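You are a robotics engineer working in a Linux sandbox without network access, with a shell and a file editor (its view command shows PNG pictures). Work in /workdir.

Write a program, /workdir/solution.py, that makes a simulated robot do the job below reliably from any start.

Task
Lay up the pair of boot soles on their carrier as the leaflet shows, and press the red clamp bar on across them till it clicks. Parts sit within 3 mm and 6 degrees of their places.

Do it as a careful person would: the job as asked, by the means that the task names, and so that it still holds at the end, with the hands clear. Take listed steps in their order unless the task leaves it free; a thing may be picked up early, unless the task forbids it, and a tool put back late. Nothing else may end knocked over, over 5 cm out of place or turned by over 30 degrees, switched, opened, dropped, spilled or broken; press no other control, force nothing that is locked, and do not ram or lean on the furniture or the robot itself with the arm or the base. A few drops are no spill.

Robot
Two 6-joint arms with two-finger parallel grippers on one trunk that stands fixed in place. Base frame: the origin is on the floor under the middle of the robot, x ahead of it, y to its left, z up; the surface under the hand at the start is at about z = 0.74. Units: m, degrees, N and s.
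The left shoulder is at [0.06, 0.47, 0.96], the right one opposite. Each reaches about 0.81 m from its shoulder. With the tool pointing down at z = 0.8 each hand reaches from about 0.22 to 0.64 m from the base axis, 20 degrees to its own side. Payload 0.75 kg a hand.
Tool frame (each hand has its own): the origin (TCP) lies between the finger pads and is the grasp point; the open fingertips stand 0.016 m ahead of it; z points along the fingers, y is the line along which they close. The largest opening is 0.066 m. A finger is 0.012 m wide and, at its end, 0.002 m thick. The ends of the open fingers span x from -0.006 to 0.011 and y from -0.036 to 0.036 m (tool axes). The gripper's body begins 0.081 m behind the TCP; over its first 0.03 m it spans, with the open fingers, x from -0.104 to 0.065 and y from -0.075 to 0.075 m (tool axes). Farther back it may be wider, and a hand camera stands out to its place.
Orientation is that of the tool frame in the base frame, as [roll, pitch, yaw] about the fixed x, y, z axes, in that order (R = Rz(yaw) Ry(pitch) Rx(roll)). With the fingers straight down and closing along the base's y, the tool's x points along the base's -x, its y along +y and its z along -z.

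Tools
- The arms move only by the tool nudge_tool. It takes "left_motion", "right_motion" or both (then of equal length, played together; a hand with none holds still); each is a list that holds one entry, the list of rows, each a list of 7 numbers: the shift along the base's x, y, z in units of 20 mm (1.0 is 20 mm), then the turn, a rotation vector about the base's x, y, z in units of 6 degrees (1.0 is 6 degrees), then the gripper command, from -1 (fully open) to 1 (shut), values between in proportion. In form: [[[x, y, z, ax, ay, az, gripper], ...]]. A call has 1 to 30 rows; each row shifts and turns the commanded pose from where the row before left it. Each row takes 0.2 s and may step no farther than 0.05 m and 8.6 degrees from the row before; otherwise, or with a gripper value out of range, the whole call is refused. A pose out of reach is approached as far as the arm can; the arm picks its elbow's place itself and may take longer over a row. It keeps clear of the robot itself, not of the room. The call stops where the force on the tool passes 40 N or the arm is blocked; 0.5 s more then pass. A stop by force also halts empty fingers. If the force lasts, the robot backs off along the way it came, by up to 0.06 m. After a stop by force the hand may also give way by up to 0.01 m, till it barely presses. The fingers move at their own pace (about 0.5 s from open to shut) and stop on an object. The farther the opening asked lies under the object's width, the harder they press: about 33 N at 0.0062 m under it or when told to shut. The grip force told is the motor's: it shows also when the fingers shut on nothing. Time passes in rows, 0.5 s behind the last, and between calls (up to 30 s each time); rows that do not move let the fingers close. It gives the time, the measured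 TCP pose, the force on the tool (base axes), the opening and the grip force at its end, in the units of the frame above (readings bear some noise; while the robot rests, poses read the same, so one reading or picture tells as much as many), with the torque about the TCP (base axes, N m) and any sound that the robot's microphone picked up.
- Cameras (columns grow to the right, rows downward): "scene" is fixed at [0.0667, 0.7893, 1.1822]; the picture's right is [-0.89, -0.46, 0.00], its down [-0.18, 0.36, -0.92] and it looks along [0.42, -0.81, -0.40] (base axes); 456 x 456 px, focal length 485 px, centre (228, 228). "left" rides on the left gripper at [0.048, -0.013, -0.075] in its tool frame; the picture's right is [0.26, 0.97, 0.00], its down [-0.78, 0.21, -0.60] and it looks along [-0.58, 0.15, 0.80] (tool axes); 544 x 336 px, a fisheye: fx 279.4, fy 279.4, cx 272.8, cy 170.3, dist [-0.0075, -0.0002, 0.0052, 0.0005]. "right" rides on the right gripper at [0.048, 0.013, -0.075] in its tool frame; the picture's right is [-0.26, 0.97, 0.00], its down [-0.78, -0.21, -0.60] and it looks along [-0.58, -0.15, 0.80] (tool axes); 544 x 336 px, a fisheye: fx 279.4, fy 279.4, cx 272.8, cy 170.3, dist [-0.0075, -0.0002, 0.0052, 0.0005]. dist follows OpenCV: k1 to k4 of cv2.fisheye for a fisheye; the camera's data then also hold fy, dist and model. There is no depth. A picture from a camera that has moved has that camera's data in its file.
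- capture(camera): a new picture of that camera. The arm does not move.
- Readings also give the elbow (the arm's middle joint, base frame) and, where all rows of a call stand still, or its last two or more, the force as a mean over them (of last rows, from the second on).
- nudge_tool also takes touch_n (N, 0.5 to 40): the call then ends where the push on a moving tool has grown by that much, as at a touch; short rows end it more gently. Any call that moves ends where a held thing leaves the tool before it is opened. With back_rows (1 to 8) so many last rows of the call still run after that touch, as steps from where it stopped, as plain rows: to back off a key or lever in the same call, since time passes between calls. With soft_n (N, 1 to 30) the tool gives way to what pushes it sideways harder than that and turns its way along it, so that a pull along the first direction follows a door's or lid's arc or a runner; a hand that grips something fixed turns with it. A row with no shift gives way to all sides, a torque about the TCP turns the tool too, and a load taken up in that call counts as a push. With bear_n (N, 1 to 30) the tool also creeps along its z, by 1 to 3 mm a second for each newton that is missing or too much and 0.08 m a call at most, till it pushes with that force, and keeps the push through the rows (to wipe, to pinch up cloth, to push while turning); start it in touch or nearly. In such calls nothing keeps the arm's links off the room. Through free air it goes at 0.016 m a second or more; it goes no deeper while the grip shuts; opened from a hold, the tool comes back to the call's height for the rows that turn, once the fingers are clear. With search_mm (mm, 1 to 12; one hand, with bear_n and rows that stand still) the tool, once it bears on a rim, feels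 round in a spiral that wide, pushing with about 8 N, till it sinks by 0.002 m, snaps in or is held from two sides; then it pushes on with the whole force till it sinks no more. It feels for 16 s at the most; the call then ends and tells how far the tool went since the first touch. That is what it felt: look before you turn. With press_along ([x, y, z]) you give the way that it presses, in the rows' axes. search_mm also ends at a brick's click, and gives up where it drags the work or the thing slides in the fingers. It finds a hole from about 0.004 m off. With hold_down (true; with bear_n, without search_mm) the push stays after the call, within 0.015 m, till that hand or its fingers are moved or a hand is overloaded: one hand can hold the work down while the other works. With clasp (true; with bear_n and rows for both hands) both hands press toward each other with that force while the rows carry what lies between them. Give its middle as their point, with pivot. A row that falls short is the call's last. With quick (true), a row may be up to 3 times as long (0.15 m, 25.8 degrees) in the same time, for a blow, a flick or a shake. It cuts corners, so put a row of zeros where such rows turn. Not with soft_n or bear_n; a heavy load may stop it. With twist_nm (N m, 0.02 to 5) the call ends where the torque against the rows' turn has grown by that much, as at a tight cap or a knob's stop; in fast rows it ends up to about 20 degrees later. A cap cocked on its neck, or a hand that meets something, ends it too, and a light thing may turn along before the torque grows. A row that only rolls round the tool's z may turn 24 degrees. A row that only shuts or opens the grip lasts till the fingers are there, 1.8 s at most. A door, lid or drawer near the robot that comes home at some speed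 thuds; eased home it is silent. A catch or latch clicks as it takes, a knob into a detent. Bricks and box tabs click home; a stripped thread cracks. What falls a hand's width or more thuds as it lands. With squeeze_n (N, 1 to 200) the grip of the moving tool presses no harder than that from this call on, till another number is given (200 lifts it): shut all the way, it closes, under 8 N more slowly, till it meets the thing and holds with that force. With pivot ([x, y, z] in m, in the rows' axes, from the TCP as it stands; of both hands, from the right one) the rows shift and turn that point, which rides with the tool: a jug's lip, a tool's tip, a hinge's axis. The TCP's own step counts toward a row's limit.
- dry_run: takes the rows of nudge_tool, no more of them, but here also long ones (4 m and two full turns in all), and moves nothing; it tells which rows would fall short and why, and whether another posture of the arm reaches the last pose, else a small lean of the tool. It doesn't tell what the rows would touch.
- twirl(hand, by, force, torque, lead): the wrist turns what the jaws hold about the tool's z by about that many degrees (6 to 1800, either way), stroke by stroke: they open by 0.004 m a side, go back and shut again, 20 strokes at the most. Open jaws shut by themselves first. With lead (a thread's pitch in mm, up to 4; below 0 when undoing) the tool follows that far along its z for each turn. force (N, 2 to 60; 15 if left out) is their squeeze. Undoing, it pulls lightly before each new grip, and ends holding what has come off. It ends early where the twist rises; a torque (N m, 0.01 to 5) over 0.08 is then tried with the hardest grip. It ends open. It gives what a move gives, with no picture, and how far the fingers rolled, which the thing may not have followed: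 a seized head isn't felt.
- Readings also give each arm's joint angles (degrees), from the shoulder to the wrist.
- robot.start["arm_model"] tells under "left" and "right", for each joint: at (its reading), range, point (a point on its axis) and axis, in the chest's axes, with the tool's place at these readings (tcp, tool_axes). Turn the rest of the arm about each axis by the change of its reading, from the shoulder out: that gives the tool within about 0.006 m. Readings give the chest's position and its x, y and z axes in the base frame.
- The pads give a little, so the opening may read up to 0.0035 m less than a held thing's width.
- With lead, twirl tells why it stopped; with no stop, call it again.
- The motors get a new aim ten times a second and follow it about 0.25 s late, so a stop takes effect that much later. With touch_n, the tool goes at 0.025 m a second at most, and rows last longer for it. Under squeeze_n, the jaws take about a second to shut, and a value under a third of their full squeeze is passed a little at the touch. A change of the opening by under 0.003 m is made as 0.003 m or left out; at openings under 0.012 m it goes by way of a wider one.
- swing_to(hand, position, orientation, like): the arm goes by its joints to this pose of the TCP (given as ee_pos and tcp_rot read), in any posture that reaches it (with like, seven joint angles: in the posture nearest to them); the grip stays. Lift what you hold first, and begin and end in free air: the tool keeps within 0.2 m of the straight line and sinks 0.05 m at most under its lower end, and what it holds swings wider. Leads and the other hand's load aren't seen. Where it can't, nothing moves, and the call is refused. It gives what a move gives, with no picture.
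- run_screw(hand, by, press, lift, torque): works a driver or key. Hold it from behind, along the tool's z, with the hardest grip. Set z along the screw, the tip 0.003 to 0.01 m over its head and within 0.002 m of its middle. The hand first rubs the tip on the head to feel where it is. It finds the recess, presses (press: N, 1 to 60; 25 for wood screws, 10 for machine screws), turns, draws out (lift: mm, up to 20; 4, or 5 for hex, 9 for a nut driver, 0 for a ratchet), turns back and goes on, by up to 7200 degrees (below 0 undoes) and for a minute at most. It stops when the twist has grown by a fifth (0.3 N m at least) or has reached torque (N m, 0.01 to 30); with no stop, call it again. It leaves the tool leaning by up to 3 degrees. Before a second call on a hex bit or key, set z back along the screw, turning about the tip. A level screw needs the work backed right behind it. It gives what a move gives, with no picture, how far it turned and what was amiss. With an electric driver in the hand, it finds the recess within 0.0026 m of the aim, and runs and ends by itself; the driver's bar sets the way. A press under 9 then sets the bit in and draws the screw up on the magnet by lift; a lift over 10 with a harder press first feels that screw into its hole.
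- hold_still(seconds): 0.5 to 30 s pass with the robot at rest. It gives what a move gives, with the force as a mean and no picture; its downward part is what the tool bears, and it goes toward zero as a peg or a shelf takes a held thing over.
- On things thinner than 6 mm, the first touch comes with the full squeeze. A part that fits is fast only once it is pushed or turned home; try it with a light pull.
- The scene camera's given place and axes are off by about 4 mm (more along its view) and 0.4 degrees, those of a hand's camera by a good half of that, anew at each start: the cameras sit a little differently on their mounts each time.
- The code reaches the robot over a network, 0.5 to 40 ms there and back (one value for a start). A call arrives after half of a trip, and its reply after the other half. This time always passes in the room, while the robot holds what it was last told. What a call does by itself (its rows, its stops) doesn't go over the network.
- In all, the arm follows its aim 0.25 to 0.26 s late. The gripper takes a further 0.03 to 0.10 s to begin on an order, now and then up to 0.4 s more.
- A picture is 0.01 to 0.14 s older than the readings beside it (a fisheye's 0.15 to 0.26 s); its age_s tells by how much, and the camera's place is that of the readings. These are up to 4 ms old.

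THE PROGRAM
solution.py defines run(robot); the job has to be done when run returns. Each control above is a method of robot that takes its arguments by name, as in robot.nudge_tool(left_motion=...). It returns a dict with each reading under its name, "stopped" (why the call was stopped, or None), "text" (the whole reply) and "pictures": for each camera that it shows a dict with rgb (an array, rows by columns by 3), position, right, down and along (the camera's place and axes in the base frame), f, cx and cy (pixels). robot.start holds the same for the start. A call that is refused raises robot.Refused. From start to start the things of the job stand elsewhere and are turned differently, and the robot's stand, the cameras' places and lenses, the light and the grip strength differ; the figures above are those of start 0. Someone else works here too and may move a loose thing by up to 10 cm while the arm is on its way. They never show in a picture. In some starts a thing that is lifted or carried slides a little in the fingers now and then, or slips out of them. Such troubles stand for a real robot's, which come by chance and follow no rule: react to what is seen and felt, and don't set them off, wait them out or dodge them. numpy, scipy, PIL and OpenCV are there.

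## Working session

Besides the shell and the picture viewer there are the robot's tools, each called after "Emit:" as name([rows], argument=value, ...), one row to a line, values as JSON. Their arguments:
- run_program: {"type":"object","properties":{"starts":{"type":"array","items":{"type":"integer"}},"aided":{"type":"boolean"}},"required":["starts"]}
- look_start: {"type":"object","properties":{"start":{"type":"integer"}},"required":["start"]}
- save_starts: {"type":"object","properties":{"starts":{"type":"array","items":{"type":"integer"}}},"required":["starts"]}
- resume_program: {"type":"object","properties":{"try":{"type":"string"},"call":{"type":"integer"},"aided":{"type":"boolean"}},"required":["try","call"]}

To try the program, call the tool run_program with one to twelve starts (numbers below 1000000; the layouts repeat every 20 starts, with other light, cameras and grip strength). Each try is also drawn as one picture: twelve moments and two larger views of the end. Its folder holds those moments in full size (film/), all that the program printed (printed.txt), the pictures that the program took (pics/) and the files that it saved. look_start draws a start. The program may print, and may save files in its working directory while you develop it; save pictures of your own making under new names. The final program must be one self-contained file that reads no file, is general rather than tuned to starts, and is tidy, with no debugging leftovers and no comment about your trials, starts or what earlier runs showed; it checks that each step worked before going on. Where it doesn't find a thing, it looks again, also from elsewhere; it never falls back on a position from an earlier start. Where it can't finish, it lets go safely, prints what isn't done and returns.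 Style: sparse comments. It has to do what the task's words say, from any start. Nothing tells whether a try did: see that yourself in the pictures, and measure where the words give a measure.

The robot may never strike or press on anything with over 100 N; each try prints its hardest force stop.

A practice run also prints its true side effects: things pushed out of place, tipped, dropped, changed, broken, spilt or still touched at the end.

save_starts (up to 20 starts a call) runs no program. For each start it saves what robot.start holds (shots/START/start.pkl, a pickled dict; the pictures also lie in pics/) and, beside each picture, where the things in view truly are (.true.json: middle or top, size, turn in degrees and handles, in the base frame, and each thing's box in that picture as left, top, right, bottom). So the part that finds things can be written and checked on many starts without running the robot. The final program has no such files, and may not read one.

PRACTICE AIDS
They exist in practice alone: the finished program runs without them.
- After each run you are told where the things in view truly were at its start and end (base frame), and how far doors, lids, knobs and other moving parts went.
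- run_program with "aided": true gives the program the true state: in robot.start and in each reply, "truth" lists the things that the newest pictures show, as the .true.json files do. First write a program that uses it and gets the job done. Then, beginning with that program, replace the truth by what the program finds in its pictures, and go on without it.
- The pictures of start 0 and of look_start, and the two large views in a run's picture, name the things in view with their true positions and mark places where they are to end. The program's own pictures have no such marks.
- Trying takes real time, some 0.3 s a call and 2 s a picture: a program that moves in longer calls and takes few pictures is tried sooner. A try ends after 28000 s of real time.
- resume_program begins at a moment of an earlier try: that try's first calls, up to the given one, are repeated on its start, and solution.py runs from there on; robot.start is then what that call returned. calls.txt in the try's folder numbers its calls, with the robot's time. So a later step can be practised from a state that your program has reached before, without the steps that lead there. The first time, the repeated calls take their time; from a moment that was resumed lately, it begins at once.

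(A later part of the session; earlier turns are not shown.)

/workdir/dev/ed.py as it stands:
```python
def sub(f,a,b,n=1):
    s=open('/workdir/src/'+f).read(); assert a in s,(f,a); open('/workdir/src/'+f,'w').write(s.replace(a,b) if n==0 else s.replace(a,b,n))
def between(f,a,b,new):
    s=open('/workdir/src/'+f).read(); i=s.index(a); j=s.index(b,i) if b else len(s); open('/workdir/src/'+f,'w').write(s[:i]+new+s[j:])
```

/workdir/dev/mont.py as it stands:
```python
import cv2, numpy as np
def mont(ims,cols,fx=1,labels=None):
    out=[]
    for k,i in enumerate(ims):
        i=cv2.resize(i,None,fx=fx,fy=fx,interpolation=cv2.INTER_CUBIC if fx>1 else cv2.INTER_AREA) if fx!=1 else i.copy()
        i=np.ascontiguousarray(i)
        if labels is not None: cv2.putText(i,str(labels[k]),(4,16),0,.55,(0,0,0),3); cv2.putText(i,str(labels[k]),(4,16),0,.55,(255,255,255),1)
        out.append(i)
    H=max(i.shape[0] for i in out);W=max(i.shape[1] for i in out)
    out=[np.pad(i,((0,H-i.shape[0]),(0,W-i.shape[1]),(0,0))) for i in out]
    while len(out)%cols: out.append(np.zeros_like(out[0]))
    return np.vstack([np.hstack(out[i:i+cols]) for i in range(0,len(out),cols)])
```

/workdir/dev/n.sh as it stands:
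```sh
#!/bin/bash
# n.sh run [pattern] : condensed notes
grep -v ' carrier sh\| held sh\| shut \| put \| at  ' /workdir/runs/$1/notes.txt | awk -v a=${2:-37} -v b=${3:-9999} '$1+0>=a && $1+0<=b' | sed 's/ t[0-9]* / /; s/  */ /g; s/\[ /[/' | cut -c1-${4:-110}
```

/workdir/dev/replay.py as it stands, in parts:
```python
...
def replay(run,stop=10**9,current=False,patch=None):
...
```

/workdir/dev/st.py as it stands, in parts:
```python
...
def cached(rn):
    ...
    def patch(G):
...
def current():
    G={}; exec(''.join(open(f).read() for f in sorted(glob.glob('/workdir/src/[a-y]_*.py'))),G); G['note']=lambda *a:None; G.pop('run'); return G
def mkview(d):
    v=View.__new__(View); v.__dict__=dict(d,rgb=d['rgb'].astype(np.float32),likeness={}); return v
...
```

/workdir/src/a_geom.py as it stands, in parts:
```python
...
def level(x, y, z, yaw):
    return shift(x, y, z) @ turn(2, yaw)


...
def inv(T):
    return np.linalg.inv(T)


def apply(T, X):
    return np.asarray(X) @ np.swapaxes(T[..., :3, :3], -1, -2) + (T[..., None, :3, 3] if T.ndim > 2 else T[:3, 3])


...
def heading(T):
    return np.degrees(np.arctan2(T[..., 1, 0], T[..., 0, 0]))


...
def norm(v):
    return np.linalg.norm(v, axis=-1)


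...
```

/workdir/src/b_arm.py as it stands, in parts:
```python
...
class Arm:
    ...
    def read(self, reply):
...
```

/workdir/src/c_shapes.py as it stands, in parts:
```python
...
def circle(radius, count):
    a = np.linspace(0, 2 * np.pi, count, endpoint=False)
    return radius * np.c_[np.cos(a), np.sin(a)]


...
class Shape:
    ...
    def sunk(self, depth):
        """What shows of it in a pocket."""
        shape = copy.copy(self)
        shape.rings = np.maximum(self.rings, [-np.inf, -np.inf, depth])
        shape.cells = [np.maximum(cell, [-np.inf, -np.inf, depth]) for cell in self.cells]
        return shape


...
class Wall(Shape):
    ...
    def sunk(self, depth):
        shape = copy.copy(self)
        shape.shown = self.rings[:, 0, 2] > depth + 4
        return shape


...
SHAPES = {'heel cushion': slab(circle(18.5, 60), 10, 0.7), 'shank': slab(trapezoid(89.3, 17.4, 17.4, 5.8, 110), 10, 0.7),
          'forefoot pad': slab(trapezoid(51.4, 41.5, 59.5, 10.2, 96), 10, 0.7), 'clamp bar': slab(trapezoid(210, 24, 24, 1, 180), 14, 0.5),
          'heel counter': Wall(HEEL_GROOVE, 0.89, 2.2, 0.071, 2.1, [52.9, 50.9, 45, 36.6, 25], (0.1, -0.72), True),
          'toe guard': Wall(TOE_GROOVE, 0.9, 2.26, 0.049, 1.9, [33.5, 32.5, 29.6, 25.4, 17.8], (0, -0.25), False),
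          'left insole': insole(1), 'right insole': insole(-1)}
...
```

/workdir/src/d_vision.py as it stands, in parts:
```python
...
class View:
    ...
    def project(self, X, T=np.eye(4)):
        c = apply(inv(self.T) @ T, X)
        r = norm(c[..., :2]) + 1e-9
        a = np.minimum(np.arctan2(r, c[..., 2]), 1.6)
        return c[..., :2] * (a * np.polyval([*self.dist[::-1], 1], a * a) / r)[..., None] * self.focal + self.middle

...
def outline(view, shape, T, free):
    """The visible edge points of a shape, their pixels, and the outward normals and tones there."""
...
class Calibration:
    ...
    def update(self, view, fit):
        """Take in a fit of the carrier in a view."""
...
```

```bash
cd /workdir; ls dev; cat dev/bundle.py; cat dev/st.py; cat dev/replay.py; python3 - <<'E'
import pickle
L=pickle.load(open(f'runs/019_start5/log.pkl','rb'))
print({k:v for k,v in L[466][2].items() if k not in('truth','text')})
E
```

```text
a1.py
base.py
bundle.py
cam0.py
car.pkl
e1.py
e2.py
e3.py
e4.py
e5.py
e6.py
e7.py
e8.py
e9.py
ed.py
fitcar.py
fitfinger.py
fitlib.py
fitpart.py
fol.py
kin.py
lib.py
mont.py
n.sh
plot.py
rec.py
replay.py
st.py
t.py
tplan.py
tr.py
z1.py
z2.py
z3.py
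z4.py
z5.py
z6.py
z7.py
z8.py
exec(open('/workdir/dev/st.py').read().rsplit('if __name__',1)[0]); globals().update(current())
def datasets(runs,kind):
    """(views, T, spread, sunk, true z error known)"""
    out=[]
    for rn in runs:
        N,V=cached(rn)
        for i,n in enumerate(N):
            if n['call']<38: continue
            if kind in n['what'] and n['share']>0.75:
                sh=SHAPES.get(n['what']) or SHAPES[kind]; c=apply(n['T'],sh.centre); t=min(n['truth'],key=lambda t:norm(np.array(t['centre'])*1000-c))
                if i+1<len(N) and N[i+1]['what']=='inspect' and t['tilt']==0:
                    ks=sorted(k for k in V if k<=n['call'])[-2:]; out.append(dict(views=[mkview(V[k]) for k in ks],T=level(*n['T'][:2,3],PLACES[kind][2] if kind in PLACES else POST,heading(n['T'])),mode='seated',name=n['what']))
                elif (N[i-1]['what']=='plan' or N[i-2]['what']=='plan') and t['tilt']==0 and n['T'][2,3]<768:
                    v=mkview(V[n['call']]); v.T=n['viewT']; out.append(dict(views=[v],T=n['T'],mode='board',name=n['what'],z=t['foot_top_z'][0]*1000))
    return out
def solve(D,make,p,colour,steps,sig,iters=4):
    p=np.array(p,float); p0=p.copy()
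    for it in range(iters):
        n=len(p); H=np.diag(np.r_[1/np.square(sig),np.zeros(6*len(D))]); b=np.r_[(p0-p)/np.square(sig),np.zeros(6*len(D))]; res=[]
        shapes=[make(p)]+[make(p+np.eye(n)[k]*steps) for k in range(n)]
        for j,d in enumerate(D):
            S=[s.sunk(6) if d['mode']=='seated' and d.get('sunk',1) else s for s in shapes]; sl=np.r_[np.arange(n),n+6*j+np.arange(6)]; T=d['T']
            fr=pose(np.eye(3),T[:3,3])
            for v in d['views']:
                eye=apply(inv(T),v.T[:3,3]); E=[s.edges(eye)[0] for s in S]
                X,uv,nn,tone=outline(v,S[0],T,v.free); idx=np.array([norm(E[0]-x).argmin() for x in X])
                off,ok=find_edges(v,colour,uv,nn,tone,4 if it<2 else 2.5)
                J=[((v.project(e[idx],T)-uv)*nn).sum(1)/steps for e in E[1:]]+[((v.project(X,fr@twist(np.eye(6)[k]*.01)@inv(fr)@T)-uv)*nn).sum(1)*100 for k in range(6)]
                J=np.array(J).T; w=ok/(1+(off/(1.2 if it<2 else .6))**2)/.8**2
                H[np.ix_(sl,sl)]+=J.T*w@J; b[sl]+=J.T*w@off; res+=list(off[ok])
            sp=np.array([5,5,.3,.2,.2,5] if d['mode']=='seated' else [9,9,2.5,.5,.5,9]); z0=d.setdefault('z',T[2,3])
            away=np.r_[0,0,T[2,3]-z0,gap_between(T,level(0,0,0,heading(T)))[3:5],0]
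            H[sl[n:],sl[n:]]+=1/sp**2; b[sl[n:]]-=away/sp**2
        x=np.linalg.solve(H,b); p+=x[:n]
        for j,d in enumerate(D): fr=pose(np.eye(3),d['T'][:3,3]); d['T']=fr@twist(x[n+6*j:n+6*j+6])@inv(fr)@d['T']
    print(np.round(p,3).tolist(),'med res %.2f'%np.median(np.abs(res)),'sd',np.sqrt(np.diag(inv(H))[:n]))
    for m in('seated','board'): print(m,np.array([d['T'][2,3]-d['z'] for d in D if d['mode']==m]))
    return p
def foot(w,z):
    w.rings=np.maximum(w.rings,[-999,-999,z]); return w
"""replay; cache the notes with views and the truth"""
exec(open('/workdir/dev/replay.py').read().split("if __name__")[0])
import os
def cached(rn):
    f=f'/tmp/cache_{rn}.pkl'
    if os.path.exists(f): return pickle.load(open(f,'rb'))
    out=[]; log=pickle.load(open(f'/workdir/runs/{rn}/log.pkl','rb')); views={}
    def patch(G):
        old=G['note']
        def note(what,view,fit,shape,free,data):
            job=G['job']; k=job.robot.k; h=job.hold
            out.append(dict(call=k,what=what,data=data if what!='TROUBLE' else str(data),T=fit and fit.T,share=fit and fit.share,truth=log[k][2].get('truth',[]),C=job.cal.carrier(),
                part=h and h.part.name,pose=h and h.part.pose,grasp=h and h.grasp,hand=view.hand if view else h and h.hand,viewT=view and view.T,tool=view and job.cal.tool(view.hand,view.q)))
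        G['note']=note
        pic=G['Job'].picture
        def picture(s,hand):
            v=pic(s,hand); views[s.robot.k]=v; return v
        G['Job'].picture=picture
    replay(rn,patch=patch)
    V={k:{a:(b.astype(np.uint8) if a=='rgb' else {} if a=='likeness' else b) for a,b in v.__dict__.items()} for k,v in views.items()}
    pickle.dump((out,V),open(f,'wb')); return out,V
def current():
    G={}; exec(''.join(open(f).read() for f in sorted(glob.glob('/workdir/src/[a-y]_*.py'))),G); G['note']=lambda *a:None; G.pop('run'); return G
def mkview(d):
    v=View.__new__(View); v.__dict__=dict(d,rgb=d['rgb'].astype(np.float32),likeness={}); return v
if __name__=='__main__':
    for rn in sys.argv[1:]: cached(rn)
"""replay a run through its own solution.py (or the current sources) and collect the notes with views"""
import sys,pickle,glob,cv2,numpy as np
exec(open('/workdir/dev/mont.py').read())
class End(BaseException): pass
class Fake:
    class Refused(Exception): pass
    def __init__(s,run,stop):
        s.dir=glob.glob(f'/workdir/runs/{run}')[0]; s.log=pickle.load(open(s.dir+'/log.pkl','rb')); s.start=s.log[0][2]; s.k=0; s.stop=stop
        s.files=sorted((f for f in glob.glob(s.dir+'/pics/*.png') if not f.split('/')[-1].startswith('000')),key=lambda f:int(f.split('/')[-1].split('_')[0]))[-sum(l[0]=='capture' for l in s.log):]
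    def __getattr__(s,name):
        def call(**kw):
            s.k+=1
            if s.k>=len(s.log) or s.k>s.stop: raise End
            n,k,r=s.log[s.k]
            if n!=name: print('diverged at',s.k,n,name); raise End
            if isinstance(r,str): raise s.Refused(r)
            for c,p in r.get('pictures',{}).items(): p['rgb']=cv2.imread(s.files.pop(0))[...,::-1].copy()
            return r
        return call
def replay(run,stop=10**9,current=False,patch=None):
    G={}; F=Fake(run,stop); N=[]
    src=''.join(open(f).read() for f in sorted(glob.glob('/workdir/src/[a-y]_*.py'))) if current else open(F.dir+'/solution.py').read().split('\nimport pickle, traceback')[0]
    exec(compile(src,'sol','exec'),G)
    def note(what,view,fit,shape,free,data):
        if view is not None: import copy; view=copy.copy(view)
        N.append(dict(call=F.k,what=what,view=view,fit=fit,shape=shape,free=free,data=data))
    G['note']=note
    if patch: patch(G)
    G['job']=job=G['Job'](F)
    try: job.work()
    except End: pass
    except G['Trouble'] as e: print('Trouble',e)
    return G,N
def draw(G,n,fx=1.2,T=None):
    v=n['view']; im=v.rgb[...,::-1].copy(); im[n['free']==0]=im[n['free']==0]*.8+[0,0,30]
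    im=cv2.resize(im.clip(0,255).astype(np.uint8),None,fx=fx,fy=fx,interpolation=cv2.INTER_CUBIC)
    for u in (G['outline'](v,n['shape'],n['fit'].T if T is None else T,n['free'])[1]+.5)*fx-.5: cv2.circle(im,(int(u[0]*16),int(u[1]*16)),10,(255,0,255),-1,cv2.LINE_AA,4)
    cv2.putText(im,'%d %s %.2f'%(n['call'],n['what'],n['fit'].share),(4,16),0,.55,(0,0,0),3); cv2.putText(im,'%d %s %.2f'%(n['call'],n['what'],n['fit'].share),(4,16),0,.55,(255,255,255),1)
    return im
np.set_printoptions(precision=2,suppress=True,linewidth=190)
if __name__=='__main__':
    want=[a.split(':') for a in sys.argv[2:]]
    G,N=replay(sys.argv[1],max(int(w[0]) for w in want)); ims=[]
    for w in want:
        c=[n for n in N if n['call']==int(w[0]) and n['view'] is not None and (w[1] in n['what'] if len(w)>1 else True)]
        ims.append(draw(G,c[-1]))
    cv2.imwrite('/workdir/v/a.png',mont(ims,min(3,len(ims))))
{'stopped': None, 'clock': 937.4, 'left_ee_pos': [0.4957, 0.0532, 0.8197], 'left_tcp_rot': [-177.4, -11.2, -74.5], 'left_force': [-7.4, 7.1, 24.9], 'left_mean force': [-4.92, 5.39, 22.5], 'left_wrist_torque': [0.25, 0.18, 0.0], 'left_finger_gap': 0.0, 'left_gripper_force': 25.9, 'left_joint angles': [42.5, 53.0, 0.0, 52.0, 4.1, 64.1, 146.8], 'left_elbow': [0.2629, 0.284, 1.0929], 'right_ee_pos': [0.4783, -0.1776, 0.9888], 'right_tcp_rot': [177.4, 3.7, 113.3], 'right_force': [-0.3, 0.6, -0.4], 'right_mean force': [0.09, 0.1, -0.17], 'right_wrist_torque': [0.04, -0.02, 0.02], 'right_finger_gap': 0.066, 'right_gripper_force': 0.2, 'right_joint angles': [36.6, 30.7, 0.0, 59.1, -4.1, 88.5, 103.2], 'right_elbow': [0.2238, -0.3481, 1.1871], "left joints allow a turn about the tool's z of": [320.0, -20.0], 'chest position': [-0.0006, 0.0001, 0.96], 'chest axes': [[1.0, 0.0, 0.0006], [0.0, 1.0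, -0.0002], [-0.0006, 0.0002, 1.0]], 'heard': 'snap', 'pictures': {}}
```

```bash
cd /workdir; for s in 0 7 14 8; do echo == $s; dev/n.sh 019_start$s 37 9999 130 | grep -v "^[0-9]* \(left\|right\|clamp\) \|held wide" ; done | cut -c1-120 | awk '/plan/{printf "\n%s", $0; next} /poke/{n++; printf " p"; next} {printf "\n    %s", $0}'
```

```text
    == 0
37 plan left heel cushion left 0.1 10 p
    55 inspect [-0.57 -0.82 0.92 1.76 -1. 0.09 0.9 ]
55 plan right heel cushion right 0.1 10 p
    75 inspect [-0.47 -0.03 2.6 -0.07 0.5 -0.06 0.89]
75 plan right heel cushion right 0.1 10 p p
    97 inspect [-0.24 -0.28 1.17 -0.7 -1.02 -0.31 0.88]
97 plan left shank left 0.1 10 p
    119 inspect [-0.42 -0.06 0.38 -0.05 -0.45 -0.26 0.87]
119 plan right shank right 0.8 10
    128 TEXT ["right joints allow a turn about the tool's z of: [210.0, -130.0]", 'stopped in row 17 (right hand): the held 
    128 TROUBLE the right arm stopped: stopped in row 17 (right hand): the held thing left the tool; the commanded pose is n
144 plan right shank right 0.1 10
    150 TEXT ["right joints allow a turn about the tool's z of: [30.0, -310.0]", 'stopped in row 6 (right hand): the held th
    150 TROUBLE the right arm stopped: stopped in row 6 (right hand): the held thing left the tool; the commanded pose is no
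166 plan right shank right 0.1 10 p p
    189 inspect [-0.23 -0.1 0.13 0.73 -0.16 0.55 0.89]
189 plan left forefoot pad left 0.7 25 p
    209 inspect [-0.58 0.52 0.93 -1.96 -0.08 -0.04 0.85]
209 plan right forefoot pad right 0.8 25 p
    229 inspect [-0.69 -0.4 0.8 1.86 0.07 -0.29 0.84]
229 plan left heel counter left 0.4 5 p p
    253 inspect [-1.1 0.11 -0.13 0.09 -0.05 -1.05 0.93]
253 plan right heel counter right 0.4 5 p
    274 inspect [-0.08 0.11 -0.45 -0.39 -1.16 -0.21 0.92]
274 plan left toe guard left 1.6 35 p p p p p p p p
    322 inspect [0.19 2.74 -2. -2.01 -1.97 5.3 0.58]
322 plan left toe guard left 2.1 40
335 plan left toe guard left inf -50
    335 TROUBLE no way to take the left toe guard
335 plan left toe guard left inf -50
    335 TROUBLE no way to take the left toe guard
    335 SKIP the left toe guard could not be laid
335 plan right toe guard right 1.6 35 p
    354 inspect [-0.85 -0.26 -1.25 1.11 -4.39 0.3 0.71]
354 plan right toe guard right 1.6 35 p
    372 inspect [-1.41 -0.74 -1.71 1.5 -1.14 -1.42 0.72]
372 plan left insole right 8.3 -15 p
387 plan left insole left 3.2 5
    398 TROUBLE the fingers missed the left insole
398 plan left insole left 3.3 5
    408 TROUBLE the fingers missed the left insole
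    408 SKIP the left insole could not be laid
408 plan right insole left inf -50
    408 TROUBLE no way to take the right insole
408 plan right insole left inf -50
    408 TROUBLE no way to take the right insole
408 plan right insole left inf -50
    408 TROUBLE no way to take the right insole
    408 SKIP the right insole could not be laid
408 plan clamp bar right 0.7 25 p
    428 inspect [-0.33 0.05 0.55 -0.09 0.12 0.05 0.93]
    428 press right -12 45 -15
    432 pressed [1.3 1.6 0. ] [2.65 2.99 1.94 0.76 -0.6 0.01] ger_gap: 0.0
    434 pressed [-3.6 -4.1 16.8] [5.29 5.43 0.72 1.67 -1.47 0.08] _gripper_force: 25.8
    436 pressed [-6.8 -6.2 19.4] [8.14 8.23 0.53 2.55 -2.36 0.2 ] _gripper_force: 26.1
    == 7
37 plan left heel cushion left 0.1 10 p p
    59 inspect [-0.3 0.77 0.77 0.18 -1.16 -0.11 0.88]
59 plan right heel cushion right 0.1 10 p
    79 inspect [-0.86 -0.24 1.24 -0.98 -1.44 0.13 0.89]
79 plan left shank left 0.1 10 p
    100 inspect [0.31 0.34 0.14 -0.06 1.15 -0.5 0.88]
100 plan right shank right 0.1 10 p
    120 inspect [-0.19 -0.55 0.3 0.36 0.49 0.36 0.9 ]
120 plan left forefoot pad left 0.2 20 p
    139 inspect [-0.06 -0.27 1.22 0.83 0.09 -0.27 0.74]
139 plan right forefoot pad right 0.2 15 p
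    158 inspect [-0.68 0.56 0.68 -1.31 -1.09 -0.38 0.91]
158 plan left heel counter left 0.4 5 p
    178 inspect [-0.95 0.46 0.37 0.1 0.26 -0.9 0.95]
178 plan right heel counter right 0.4 5 p
    199 inspect [-0.54 -0.48 0.05 -0.62 -1.67 -0.12 0.92]
199 plan left toe guard left 1.1 30 p p p p
    231 inspect [-1.57 -0.22 0.06 -1.89 -3.37 -2.4 0.74]
231 plan left toe guard left 1.1 30
    238 TROUBLE the left toe guard is not seen in the hand
255 plan left toe guard left 1.1 30 p
    274 inspect [0.93 0.85 -0.08 -2.45 -1.24 -0.7 0.75]
274 plan right toe guard right 4.6 15 p
292 plan right toe guard right 1.1 25 p
    311 inspect [-0.45 -2.23 -0.04 2.12 -6.44 -3.6 0.72]
311 plan right toe guard right 1.1 25 p
    327 SKIP the right toe guard could not be laid
327 plan left insole right 5.3 -10 p
342 plan left insole left 0.9 0 p p
    365 inspect [0.62 0.52 2.17 2.49 -0.22 0.1 0.9 ]
365 plan right insole left 4.4 -10 p
380 plan right insole right 0.5 0 p
    399 inspect [0.25 -0.65 1.8 0.46 0.77 -0.24 0.9 ]
399 plan clamp bar right 0.4 10 p
    418 inspect [-0.47 0.13 1.12 -0.23 -0.01 -0.06 0.95]
    418 press right -12 195 5
    423 pressed [0. 2. 7.] [0.76 2.49 0.45 0.69 -0.18 0.14] ight_gripper_force: 25.9
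    425 pressed [-3.3 -4.4 17.6] [1.45 3.41 -0.18 1.1 -0.59 0.21] r_force: 26.7
    427 pressed [-5.4 -6.7 21.1] [4.21 6.73 -0.79 2.15 -1.44 0.32] .5
    == 14
37 plan left heel cushion left 0.1 10 p
    56 inspect [-0.09 -0.01 1.01 0.52 0.95 0.11 0.89]
56 plan right heel cushion right 0.1 10 p
    75 inspect [-0.36 -0.73 0.9 0.08 -0.76 -0.03 0.88]
75 plan left shank left 0.8 30 p
    97 inspect [0.33 -0.12 -0.28 -1.84 0.12 0.82 0.92]
97 plan right shank right 0.1 10 p p p p
    129 inspect [-0.41 -0.23 0.05 1.21 0.01 0.27 0.89]
129 plan left forefoot pad left 4.1 20
133 plan left forefoot pad left 4.1 20 p
148 plan left forefoot pad right 0.8 30 p p
    176 inspect [-0.64 -0.16 0.33 0.38 -1.11 0.43 0.9 ]
176 plan right forefoot pad right 0.1 10 p p p
    203 inspect [0.19 0.2 0.9 -0.13 0.26 -0.15 0.85]
203 plan left heel counter left 0.5 10 p p p p
    236 inspect [-0.15 0.69 0.77 0.68 0.36 0.79 0.86]
236 plan right heel counter right 0.4 5 p p p
    264 inspect [-0.95 -0.14 0.09 -0.29 -0.28 0.77 0.95]
264 plan left toe guard left 6.1 -40
268 plan left toe guard left 5.6 -40 p p p p p p p p
    314 inspect [-3.36 2.72 5.82 -0.14 -6.92 0.81 0.62]
314 plan left toe guard right 1.4 35 p p p p
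    345 inspect [-0.83 -0.22 1.58 5.17 -6.1 1.67 0.71]
345 plan left toe guard right 1.4 35 p p p p p p p p
    391 inspect [1.82 3.14 3.6 2.27 3.86 -2.16 0.47]
    402 SKIP the left toe guard could not be laid
402 plan right toe guard right 0.9 25 p p p p p p p p
    449 inspect [-1.27 -0.55 -4.46 4.02 0.84 -0.83 0.68]
449 plan right toe guard right 0.9 25
463 plan right toe guard right 1.5 30
477 plan right toe guard right 1.8 30
    485 TROUBLE the right toe guard is not seen in the hand
500 plan right toe guard right 2.3 30
514 plan right toe guard right 1.3 30
528 plan right toe guard right 2.0 30
542 plan right toe guard right 2.0 35
    552 TROUBLE the right toe guard is not seen in the hand
    569 SKIP the right toe guard could not be laid
569 plan left insole right 0.9 -5 p p p p p p
    609 inspect [0.24 -0.92 2.04 -2.48 0.1 0.05 0.93]
609 plan right insole left 7.4 40
    620 TEXT ["left joints allow a turn about the tool's z of: [210.0, -140.0]", 'stopped in row 10 (left hand): the held th
    620 TROUBLE the left arm stopped: stopped in row 10 (left hand): the held thing left the tool; the commanded pose is now
646 plan right insole left 6.9 40 p
662 plan right insole right 0.9 0 p p
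    685 inspect [1.88 -0.02 2.81 3.11 -1.16 0.54 0.92]
    685 SKIP the right insole could not be laid
685 plan clamp bar right 0.3 10 p p
    709 inspect [-0.75 -0.04 1.65 -0.22 0.16 -0.08 0.94]
    709 press right -12 0 0
    713 pressed [1.5 2.3 2.9] [2.15 2.53 -0.2 0.69 -0.96 0.08] _gap: 0.0
    715 pressed [-4.8 -4.5 20.1] [3.34 3.36 -1.16 1.06 -1.42 0.36] ipper_force: 26.0
    717 pressed [-7.7 -6. 24.1] [5.91 5.56 -1.44 1.76 -2.13 0.47] ipper_force: 25.7
    == 8
38 plan left heel cushion left 0.1 10 p
    56 inspect [-0.41 0.42 0.89 0.35 -0.54 -0.08 0.83]
84 plan right heel cushion right 0.1 10 p p
    106 inspect [0.14 0.6 0.96 0.62 0.66 0.11 0.86]
106 plan left shank left inf -50
    106 TROUBLE no way to take the left shank
106 plan left shank left inf -50
    106 TROUBLE no way to take the left shank
106 plan left shank left inf -50
    106 TROUBLE no way to take the left shank
    106 SKIP the left shank could not be laid
106 plan right shank right 0.2 15
    115 TEXT ["right joints allow a turn about the tool's z of: [270.0, -70.0]", 'stopped in row 19 (right hand): the held t
    115 TROUBLE the right arm stopped: stopped in row 19 (right hand): the held thing left the tool; the commanded pose is n
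131 plan right shank right 4.0 0
143 plan right shank right 0.2 15
    151 TROUBLE the right shank is not seen in the hand
167 plan right shank right 0.2 15 p
    186 inspect [-0.07 0.21 -0.07 -0.41 -1.2 0.15 0.94]
186 plan left forefoot pad left 4.6 40
    198 TROUBLE the fingers missed the left forefoot pad
198 plan left forefoot pad left 4.9 -40 p
    218 inspect [-0.49 1. 0.33 -0.14 -0.61 0.06 0.94]
241 plan right forefoot pad right 2.8 35 p
    259 inspect [-0.71 -0.12 0. 0.92 -0.78 1. 0.89]
259 plan left heel counter left 0.4 5
274 plan left heel counter left 0.4 5 p
    292 inspect [-0.32 0.24 -0.21 0.02 -0.26 -0.09 0.95]
292 plan right heel counter right 0.4 5 p p
    317 inspect [-0.76 0.11 0.05 -0.14 -0.35 0.27 0.95]
317 plan left toe guard left 5.1 -35
321 plan left toe guard left 4.8 -40 p p p p p p p p
    367 inspect [-1.88 3.43 5.31 -0.82 -0.17 1.88 0.77]
367 plan left toe guard left 4.2 -40 p p p p p p p p
    413 inspect [-0.19 1.24 1.35 7.45 -2.71 2.58 0.59]
413 plan left toe guard left 4.6 -40 p p p p p p p p
    459 inspect [-1.7 2.49 4.71 -3.82 -4.96 0.8 0.73]
    459 SKIP the left toe guard could not be laid
459 plan right toe guard right 3.4 -35 p p p p p p p
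    502 inspect [0.15 -0.24 0.43 1.32 -2.95 1.07 0.77]
502 plan left insole right 13.1 -20 p
517 plan left insole left 7.5 35 p
536 plan left insole left 1.2 15
    543 TEXT ["left joints allow a turn about the tool's z of: [190.0, -150.0]", 'stopped in row 7 (left hand): the held thi
    543 TROUBLE the left arm stopped: stopped in row 7 (left hand): the held thing left the tool; the commanded pose is now 
    559 SKIP the left insole could not be laid
559 plan right insole left 13.0 25
    566 TEXT ["left joints allow a turn about the tool's z of: [20.0, -330.0]", 'stopped in row 6 (left hand): the held thin
    566 TROUBLE the left arm stopped: stopped in row 6 (left hand): the held thing left the tool; the commanded pose is now 
582 plan right insole left 12.6 25 p
599 plan right insole right 5.9 25 p
    616 SKIP the right insole could not be laid
616 plan clamp bar left inf -50
    616 TROUBLE no way to take the clamp bar
616 plan clamp bar left inf -50
    616 TROUBLE no way to take the clamp bar
616 plan clamp bar left inf -50
    616 TROUBLE no way to take the clamp bar
    616 SKIP the clamp bar could not be laid
    616 press left -12 0 -30
    621 pressed [-1.5 1.1 1. ] [-13.78 20.2 6.46 0.07 0.11 0.82] p: 0.0659
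    623 pressed [-0.9 -0.2 4.8] [-14.51 20.77 1.97 -0.04 -0.11 0.8 ] 659
    625 pressed [-4.6 1.8 14.7] [-14.31 20.71 1.93 0.03 -0.6 0.65] ipper_force: 0.1
```

```bash
cd /workdir; ls /tmp/cache_* 2>/dev/null; (time python3 dev/st.py 019_start3 019_start7 019_start8 ) > /tmp/a.txt 2>&1 & (time python3 dev/st.py 019_start5 019_start0 019_start14) > /tmp/b.txt 2>&1; wait; cat /tmp/a.txt /tmp/b.txt
```

```text
/tmp/cache_018_start0.pkl
/tmp/cache_018_start3.pkl
/tmp/cache_018_start7.pkl
bash: line 129:  4697 Killed                     python3 dev/st.py 019_start3 019_start7 019_start8

real	1m16.336s
user	1m7.410s
sys	0m6.687s
Trouble the right toe guard could not be laid
Trouble the left toe guard could not be laid
Trouble the left toe guard could not be laid

real	1m36.731s
user	1m25.518s
sys	0m8.571s
```

```bash
cd /workdir; free -m; python3 - <<'E'
exec(open('/workdir/dev/ed.py').read())
s=open('dev/replay.py').read()
s=s.replace("""    if patch: patch(G)
""","""    if patch: patch(G)
    if 'SKIP' in open(F.dir+'/notes.txt').read():
        _lay=G['Job'].lay
        def lay(s,part):
            try: _lay(s,part)
            except G['Trouble'] as t: G['note']('SKIP',None,None,None,None,str(t))
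        G['Job'].lay=lay
""")
s=s.replace("""            for c,p in r.get('pictures',{}).items(): p['rgb']=cv2.imread(s.files.pop(0))[...,::-1].copy()
            return r""","""            return dict(r,pictures={c:dict(p,rgb=cv2.imread(s.files.pop(0))[...,::-1].copy()) for c,p in r.get('pictures',{}).items()})""")
s=s.replace("""        if view is not None: import copy; view=copy.copy(view)
""","""        if want is not None and F.k not in want: return
        if view is not None: import copy; view=copy.copy(view)
""").replace("patch=None):","patch=None,want=None):").replace("max(int(w[0]) for w in want)); ims","max(int(w[0]) for w in want),want=[int(w[0]) for w in want]); ims")
s=s.replace("""    G['note']=note
""","""    G['note']=note
    init=G['View'].__init__; old=[]
    def vinit(v,*a):
        init(v,*a); old.append(v)
        if len(old)>8: o=old.pop(0); o.likeness={}; o.rgb=o.rgb.astype(np.uint8)
    G['View'].__init__=vinit
""")
open('dev/replay.py','w').write(s)
E
rm /tmp/cache_019*; (time python3 dev/st.py 019_start3 019_start7 019_start8 ) > /tmp/a.txt 2>&1 & (time python3 dev/st.py 019_start5 019_start0 019_start14) > /tmp/b.txt 2>&1; wait; cat /tmp/a.txt /tmp/b.txt; ls -la /tmp/cache_*; df -h /tmp /workdir
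```

```text
               total        used        free      shared  buff/cache   available
Mem:            3984         429        3411          13         367        3555
Swap:              0           0           0

real	2m43.313s
user	2m6.605s
sys	0m12.708s

real	2m55.443s
user	2m20.173s
sys	0m10.816s
-rw-r--r-- 1 agent agent  73549864 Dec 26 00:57 /tmp/cache_018_start0.pkl
-rw-r--r-- 1 agent agent 129608756 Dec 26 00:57 /tmp/cache_018_start3.pkl
-rw-r--r-- 1 agent agent 104779044 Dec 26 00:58 /tmp/cache_018_start7.pkl
-rw-r--r-- 1 agent agent 129616771 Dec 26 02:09 /tmp/cache_019_start0.pkl
-rw-r--r-- 1 agent agent 242537074 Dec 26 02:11 /tmp/cache_019_start14.pkl
-rw-r--r-- 1 agent agent 195683874 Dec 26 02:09 /tmp/cache_019_start3.pkl
-rw-r--r-- 1 agent agent 144238825 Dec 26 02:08 /tmp/cache_019_start5.pkl
-rw-r--r-- 1 agent agent 124091950 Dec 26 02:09 /tmp/cache_019_start7.pkl
-rw-r--r-- 1 agent agent 203974612 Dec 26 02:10 /tmp/cache_019_start8.pkl
Filesystem      Size  Used Avail Use% Mounted on
/dev/vda        252G  3.7G   78G   5% /
/dev/vda        252G  3.7G   78G   5% /
```

```bash
cd /workdir; cat > dev/y1.py <<'E'
exec(open('/workdir/dev/st.py').read().rsplit('if __name__',1)[0]); globals().update(current())
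kind=sys.argv[1]
for rn in sys.argv[2:]:
    N,V=cached(rn); print(rn)
    for i,n in enumerate(N):
        if n['what']=='inspect' and kind in N[i-1]['what']:
            m=N[i-1]; sh=SHAPES.get(m['what']) or SHAPES[kind]; c=apply(m['T'],sh.centre)
            ts=[t for t in m['truth'] if kind in t['name']]
            t=min(ts,key=lambda t:norm(np.array(t['centre'])*1000-c))
            car=[t for t in m['truth'] if 'carrier' in t['name']]
            s=''
            if car:
                C=level(*np.array(car[0]['centre'][:2])*1000,0,car[0]['yaw']); s=apply(inv(C),np.array(t['centre'])*1000),car[0]['yaw']
            print(n['call'],m['what'],n['data'],'|',t['yaw'],t['tilt'],t['foot_top_z'],s)
E
python3 dev/y1.py 'toe guard' 019_start{0,3,5,7,8,14}
```

```text
019_start0
322 left toe guard [ 0.19  2.74 -2.   -2.01 -1.97  5.3   0.58] | -102.0 0 [0.752, 0.786] (array([-52.74, 146.44, 769.  ]), -93.0)
354 right toe guard [-0.85 -0.26 -1.25  1.11 -4.39  0.3   0.71] | -88.0 0 [0.772, 0.806] (array([ 58.94, 117.25, 789.  ]), -93.0)
372 right toe guard [-1.41 -0.74 -1.71  1.5  -1.14 -1.42  0.72] | -87.0 0 [0.772, 0.806] (array([ 59.  , 116.25, 789.  ]), -93.0)
019_start3
293 left toe guard [ 0.04  1.84 -0.49 -0.78 -2.7   2.82  0.78] | -97.0 0 [0.772, 0.806] (array([-58., 116., 789.]), -90.0)
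318 right toe guard [-0.46 -1.22 -0.22  5.07 -6.56 -0.67  0.8 ] | -84.0 0 [0.772, 0.806] (array([ 59., 117., 789.]), -90.0)
361 right toe guard [-2.39  0.64 -0.11 -1.31 -1.48  1.52  0.72] | -82.0 0 [0.772, 0.806] (array([ 58., 116., 789.]), -90.0)
019_start5
230 left toe guard [-0.25  1.62  0.5  -1.87 -3.62  0.78  0.77] | -96.0 0 [0.772, 0.806] (array([-60., 117., 789.]), -90.0)
248 left toe guard [-0.29  1.63  0.26 -1.23 -2.63  1.35  0.81] | -96.0 0 [0.772, 0.806] (array([-59., 117., 789.]), -90.0)
269 right toe guard [ 0.34 -2.12  0.54  2.02 -5.65 -3.32  0.76] | -85.0 0 [0.772, 0.806] (array([ 59., 116., 789.]), -90.0)
318 right toe guard [-0.01 -0.94  4.76 -7.37 -9.92 -1.67  0.75] | -84.0 0 [0.778, 0.812] (array([ 59., 114., 795.]), -90.0)
337 right toe guard [ 0.   -2.02 -1.97  4.6  -1.2  -5.03  0.77] | -84.0 0 [0.772, 0.806] (array([ 58., 117., 789.]), -90.0)
019_start7
231 left toe guard [-1.57 -0.22  0.06 -1.89 -3.37 -2.4   0.74] | -99.0 0 [0.772, 0.806] (array([-57., 117., 789.]), -90.0)
274 left toe guard [ 0.93  0.85 -0.08 -2.45 -1.24 -0.7   0.75] | -97.0 0 [0.772, 0.806] (array([-58., 117., 789.]), -90.0)
311 right toe guard [-0.45 -2.23 -0.04  2.12 -6.44 -3.6   0.72] | -84.0 0 [0.772, 0.806] (array([ 60., 116., 789.]), -90.0)
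019_start8
367 left toe guard [-1.88  3.43  5.31 -0.82 -0.17  1.88  0.77] | -94.0 0 [0.778, 0.812] (array([-61., 113., 795.]), -90.0)
413 left toe guard [-0.19  1.24  1.35  7.45 -2.71  2.58  0.59] | -95.0 0 [0.778, 0.812] (array([-59., 111., 795.]), -90.0)
459 left toe guard [-1.7   2.49  4.71 -3.82 -4.96  0.8   0.73] | -95.0 5 [0.772, 0.814] (array([-61., 115., 793.]), -90.0)
502 right toe guard [ 0.15 -0.24  0.43  1.32 -2.95  1.07  0.77] | -81.0 0 [0.772, 0.806] (array([ 57., 116., 789.]), -90.0)
019_start14
314 left toe guard [-3.36  2.72  5.82 -0.14 -6.92  0.81  0.62] | -95.0 0 [0.778, 0.812] (array([-62., 113., 795.]), -90.0)
345 left toe guard [-0.83 -0.22  1.58  5.17 -6.1   1.67  0.71] | -94.0 0 [0.772, 0.806] (array([-60., 117., 789.]), -90.0)
391 left toe guard [ 1.82  3.14  3.6   2.27  3.86 -2.16  0.47] | -93.0 4 [0.778, 0.819] (array([-62.91, 120.12, 798.  ]), -89.0)
449 right toe guard [-1.27 -0.55 -4.46  4.02  0.84 -0.83  0.68] | -81.0 0 [0.752, 0.786] (array([ 54.54, 145.07, 769.  ]), -89.0)
```

```bash
cd /workdir; cat > dev/y2.py <<'E'
exec(open('/workdir/dev/st.py').read().rsplit('if __name__',1)[0]); globals().update(current())
def crop(v,X,size=150,fx=3,gamma=0.6,pts=None):
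    c=v.project(np.array(X,float)); im=(255*(v.rgb[...,::-1]/255)**gamma).astype(np.uint8)
    M=np.array([[fx,0,fx*size/2*1.3-fx*c[0]],[0,fx,fx*size/2-fx*c[1]]])
    im=cv2.warpAffine(im,M,(int(size*fx*1.3),int(size*fx)),flags=cv2.INTER_CUBIC)
    if pts is not None:
        for u in pts@M[:,:2].T+M[:,2]: cv2.circle(im,(int(u[0]*16),int(u[1]*16)),12,(255,0,255),-1,cv2.LINE_AA,4)
    return im
if __name__=='__main__':
    ims=[]
    for a in sys.argv[1:]:
        rn,c=a.split(':'); N,V=cached(rn); c=int(c)
        n=[n for n in N if n['call']==c and 'toe' in n['what']][-1]
        for k in sorted(k for k in V if k<=c)[-2:]:
            v=mkview(V[k]); sh=SHAPES['toe guard']
            ims.append(crop(v,apply(n['T'],sh.centre),180,2.2,pts=outline(v,sh.sunk(6),n['T'],v.free)[1]))
    cv2.imwrite('/workdir/v/a.png',mont(ims,4))
E
python3 dev/y2.py 019_start0:322 019_start5:230 019_start5:269 019_start7:311
```

```text
(no output)
```

View /workdir/v/a.png

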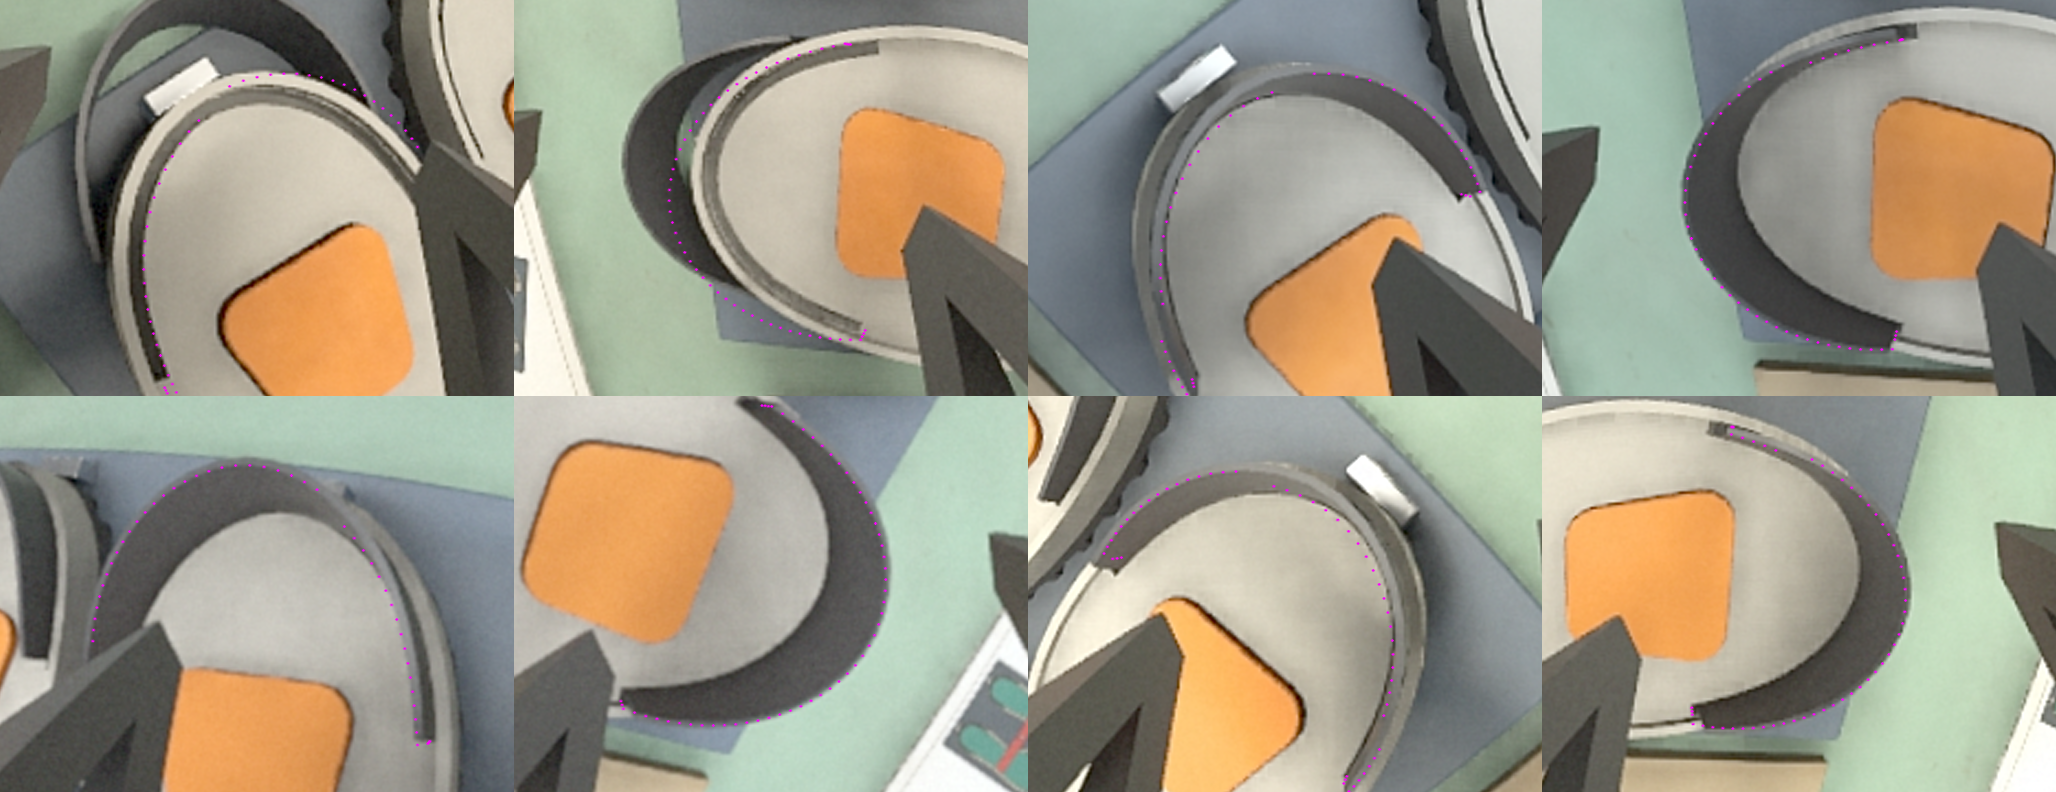

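```bash
cd /workdir; cat > dev/y3.py <<'E'
exec(open('/workdir/dev/st.py').read().rsplit('if __name__',1)[0]); globals().update(current())
rn,a,b=sys.argv[1],int(sys.argv[2]),int(sys.argv[3])
N,V=cached(rn)
for i,n in enumerate(N):
    if a<=n['call']<=b and n['what'] in('poke','held','held wide','plan','at','shut','inspect'):
        s=''
        if n['what']=='poke':
            kind=n['part'].replace('left ','').replace('right ',''); sh=SHAPES.get(n['part']) or SHAPES[kind]; c=apply(n['pose'],sh.centre)
            ts=[t for t in n['truth'] if kind in t['name']]
            t=min(ts,key=lambda t:norm(np.array(t['centre'])*1000-c))
            car=[t for t in n['truth'] if 'carrier' in t['name']]
            C=level(*np.array(car[0]['centre'][:2])*1000,0,car[0]['yaw']+90)
            s='| true',apply(inv(C),np.array(t['centre'])*1000),t['yaw']-heading(C),t['tilt'],t['foot_top_z']
        print(n['call'],n['what'],n['share'] and round(n['share'],2),n['data'],*s)
E
python3 dev/y3.py 019_start0 274 322; python3 dev/y3.py 019_start14 402 449
```

```text
274 inspect None [-0.08  0.11 -0.45 -0.39 -1.16 -0.21  0.92]
274 plan None ('left toe guard', 'left', np.float64(1.6), 35)
280 at None [-0.37 -0.53  0.52 -0.15  0.15 -0.3 ]
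281 shut None (1.5, 32.8)
283 held 0.59 [ 1.8  -0.56  1.61  1.09 -0.14  6.23]
283 held wide 0.69 [ 1.78 -0.07  5.54 -0.55 -0.67  6.51]
285 held 0.6 [ 0.25 -0.05  0.02  0.01 -1.66 -0.07]
285 held wide 0.62 [ 4.5  -0.28 -5.63 -0.94 -7.58  3.95]
287 held 0.61 [ 0.23  0.07 -0.01  0.   -0.98 -0.09]
287 poke None [ 2.32  0.2  -0.9   2.32  7.38  8.6   2.4 ] | true [117.  56. 795.] -103.0 4 [0.775, 0.815]
289 held 0.61 [ 0.28 -0.05  0.01 -0.03 -1.86 -0.07]
291 held 0.58 [-0.13 -0.04 -0.01 -0.09 -0.86  0.01]
291 held wide 0.71 [ 3.21 -0.95 -5.23 -0.12 -3.    4.07]
291 poke None [-0.79  3.02 -2.66  4.29 11.52 15.53  4.7 ] | true [114.  55. 796.] -102.0 2 [0.777, 0.815]
293 held 0.61 [ 0.19 -0.03 -0.03 -0.23 -0.79 -0.22]
295 held 0.6 [-0.15  0.13 -0.14 -0.5   0.06 -0.11]
295 poke None [-1.37  4.3   3.02  4.66 13.97 16.87  8.4 ] | true [116.02  57.03 798.  ] -97.0 5 [0.776, 0.819]
297 held 0.63 [-0.12  0.12 -0.08 -0.24 -0.03 -0.25]
299 held 0.54 [ 0.05  0.13 -0.17 -0.58  0.53  0.01]
299 held wide 0.54 [ 1.46 -0.86 -6.65 -0.08 -3.29  0.75]
299 poke None [-1.72  3.    2.83  4.27 12.46 15.44  3.4 ] | true [117.06  55.05 798.  ] -98.0 5 [0.776, 0.82]
301 held 0.65 [-0.15  0.05 -0.01 -0.03 -0.37 -0.48]
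303 held 0.55 [ 0.1   0.12 -0.12 -0.41  0.88 -0.15]
303 held wide 0.58 [ 0.87 -0.17 -4.23 -0.69 -3.09 -0.2 ]
303 poke None [-1.35  3.18  1.76  3.53 12.05 15.59  5.9 ] | true [116.15  55.09 798.  ] -99.0 5 [0.776, 0.82]
305 held 0.64 [-0.05  0.05 -0.01 -0.06 -0.67 -0.41]
307 held 0.57 [ 0.03  0.12 -0.1  -0.33  0.72 -0.2 ]
307 held wide 0.64 [-0.53 -0.36  2.98 -3.    3.63 -0.25]
307 poke None [-0.97 -0.26  1.29  1.91 13.85 17.78  4.6 ] | true [115.38  53.11 799.  ] -99.0 5 [0.777, 0.821]
309 held 0.63 [-0.16 -0.04 -0.03 -0.26  0.21 -0.53]
311 held 0.66 [-0.16 -0.03  0.01 -0.08  0.1  -0.63]
311 poke None [ 4.68 -5.87 -1.51  7.12 17.08 18.95  4.1 ] | true [120.74  46.38 801.  ] -102.0 4 [0.78, 0.822]
313 held 0.67 [-0.05 -0.06  0.01 -0.13 -0.42 -0.56]
315 held 0.63 [-0.12 -0.06  0.   -0.16  0.4  -0.67]
315 poke None [ 6.33 -6.01 -1.34  8.41 17.15 20.31  6.4 ] | true [122.79  45.49 801.  ] -101.0 5 [0.779, 0.823]
322 inspect None [ 0.19  2.74 -2.   -2.01 -1.97  5.3   0.58]
322 plan None ('left toe guard', 'left', np.float64(2.1), 40)
402 plan None ('right toe guard', 'right', np.float64(0.9), 25)
407 at None [ 3.14  0.32  4.41  0.35 -0.42  0.25]
408 shut None (2.0, 33.5)
410 held 0.7 [-0.18  1.16  1.63 -1.04 -0.34 -2.66]
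412 held 0.65 [ 0.23  0.21  0.07 -0.09 -2.61 -0.06]
414 held 0.61 [ 0.02  0.22  0.09 -0.17 -2.    0.16]
414 poke None [-0.09 -1.26 -0.09  1.21  5.38  7.05 -0.2 ] | true [116.99 -59.05 795.  ] -84.0 2 [0.777, 0.813]
416 held 0.66 [ 0.31  0.21  0.05  0.04 -2.85 -0.04]
418 held 0.68 [-0.15  0.19  0.08 -0.16 -2.04 -0.01]
418 poke None [ 0.72 -0.05  0.18  0.72  5.44  7.32 -0.4 ] | true [117.   -58.05 795.  ] -83.0 1 [0.777, 0.814]
420 held 0.65 [ 0.21  0.15  0.06 -0.1  -2.43 -0.05]
422 held 0.6 [-0.26 -0.02 -0.06  0.28 -1.69 -0.34]
422 held wide 0.71 [ 0.89  0.35 -5.03 -1.74 -4.4  -0.47]
422 poke None [-0.93  1.58  0.45  1.88  3.33  7.04  2.5 ] | true [114.01 -58.   795.  ] -83.0 1 [0.778, 0.813]
424 held 0.63 [-0.    0.16  0.08 -0.17 -2.17  0.04]
426 held 0.64 [-0.14  0.22  0.13 -0.36 -2.23  0.16]
426 poke None [ 0.54 -0.6  -0.18  0.77  4.81  5.31 -0.2 ] | true [115.99 -59.03 794.  ] -84.0 3 [0.775, 0.813]
428 held 0.68 [ 0.25  0.19  0.06 -0.03 -3.31 -0.14]
430 held 0.66 [-0.19  0.08 -0.03  0.25 -2.4  -0.31]
430 poke None [-1.28  0.62 -0.31  1.49  3.82  7.35  0.1 ] | true [114.01 -58.   795.  ] -83.0 0 [0.778, 0.812]
432 held 0.66 [-0.03  0.24  0.1  -0.18 -2.56  0.09]
434 held 0.58 [-0.03  0.21  0.1  -0.24 -2.62  0.08]
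434 held wide 0.76 [-0.91 -0.    1.09  0.17 -4.02  1.58]
434 poke None [-0.27 -0.45 -0.8   0.9   4.11  5.77 -1.3 ] | true [116.   -58.03 794.  ] -84.0 2 [0.775, 0.813]
436 held 0.66 [ 0.05 -0.01  0.   -0.05 -0.   -0.15]
438 held 0.58 [-0.11 -0.19 -0.09  0.18  1.44 -0.24]
438 held wide 0.75 [ 1.24 -0.86 -6.42 -1.52 -5.83  1.55]
438 poke None [ 1.01 -3.64 -1.26  3.22 11.67 20.12  1.7 ] | true [119.   -58.09 799.  ] -82.0 1 [0.782, 0.817]
440 held 0.69 [ 0.26 -0.07  0.02 -0.2  -0.79 -0.14]
442 held 0.69 [ 0.3  -0.04 -0.02  0.07 -1.63 -0.15]
442 poke None [ 1.34  4.14  1.17  3.89 13.53 14.94  7.3 ] | true [117.11 -52.05 799.  ] -80.0 4 [0.778, 0.82]
449 inspect None [-1.27 -0.55 -4.46  4.02  0.84 -0.83  0.68]
449 plan None ('right toe guard', 'right', np.float64(0.9), 25)
```

```bash
cd /workdir; python3 dev/replay.py 019_start0 282:held 284:held 286:held 290:held 302:held 314:held
```

```text
Traceback (most recent call last):
  File "/workdir/dev/replay.py", line 57, in <module>
    ims.append(draw(G,c[-1]))
                      ~^^^^
IndexError: list index out of range
```

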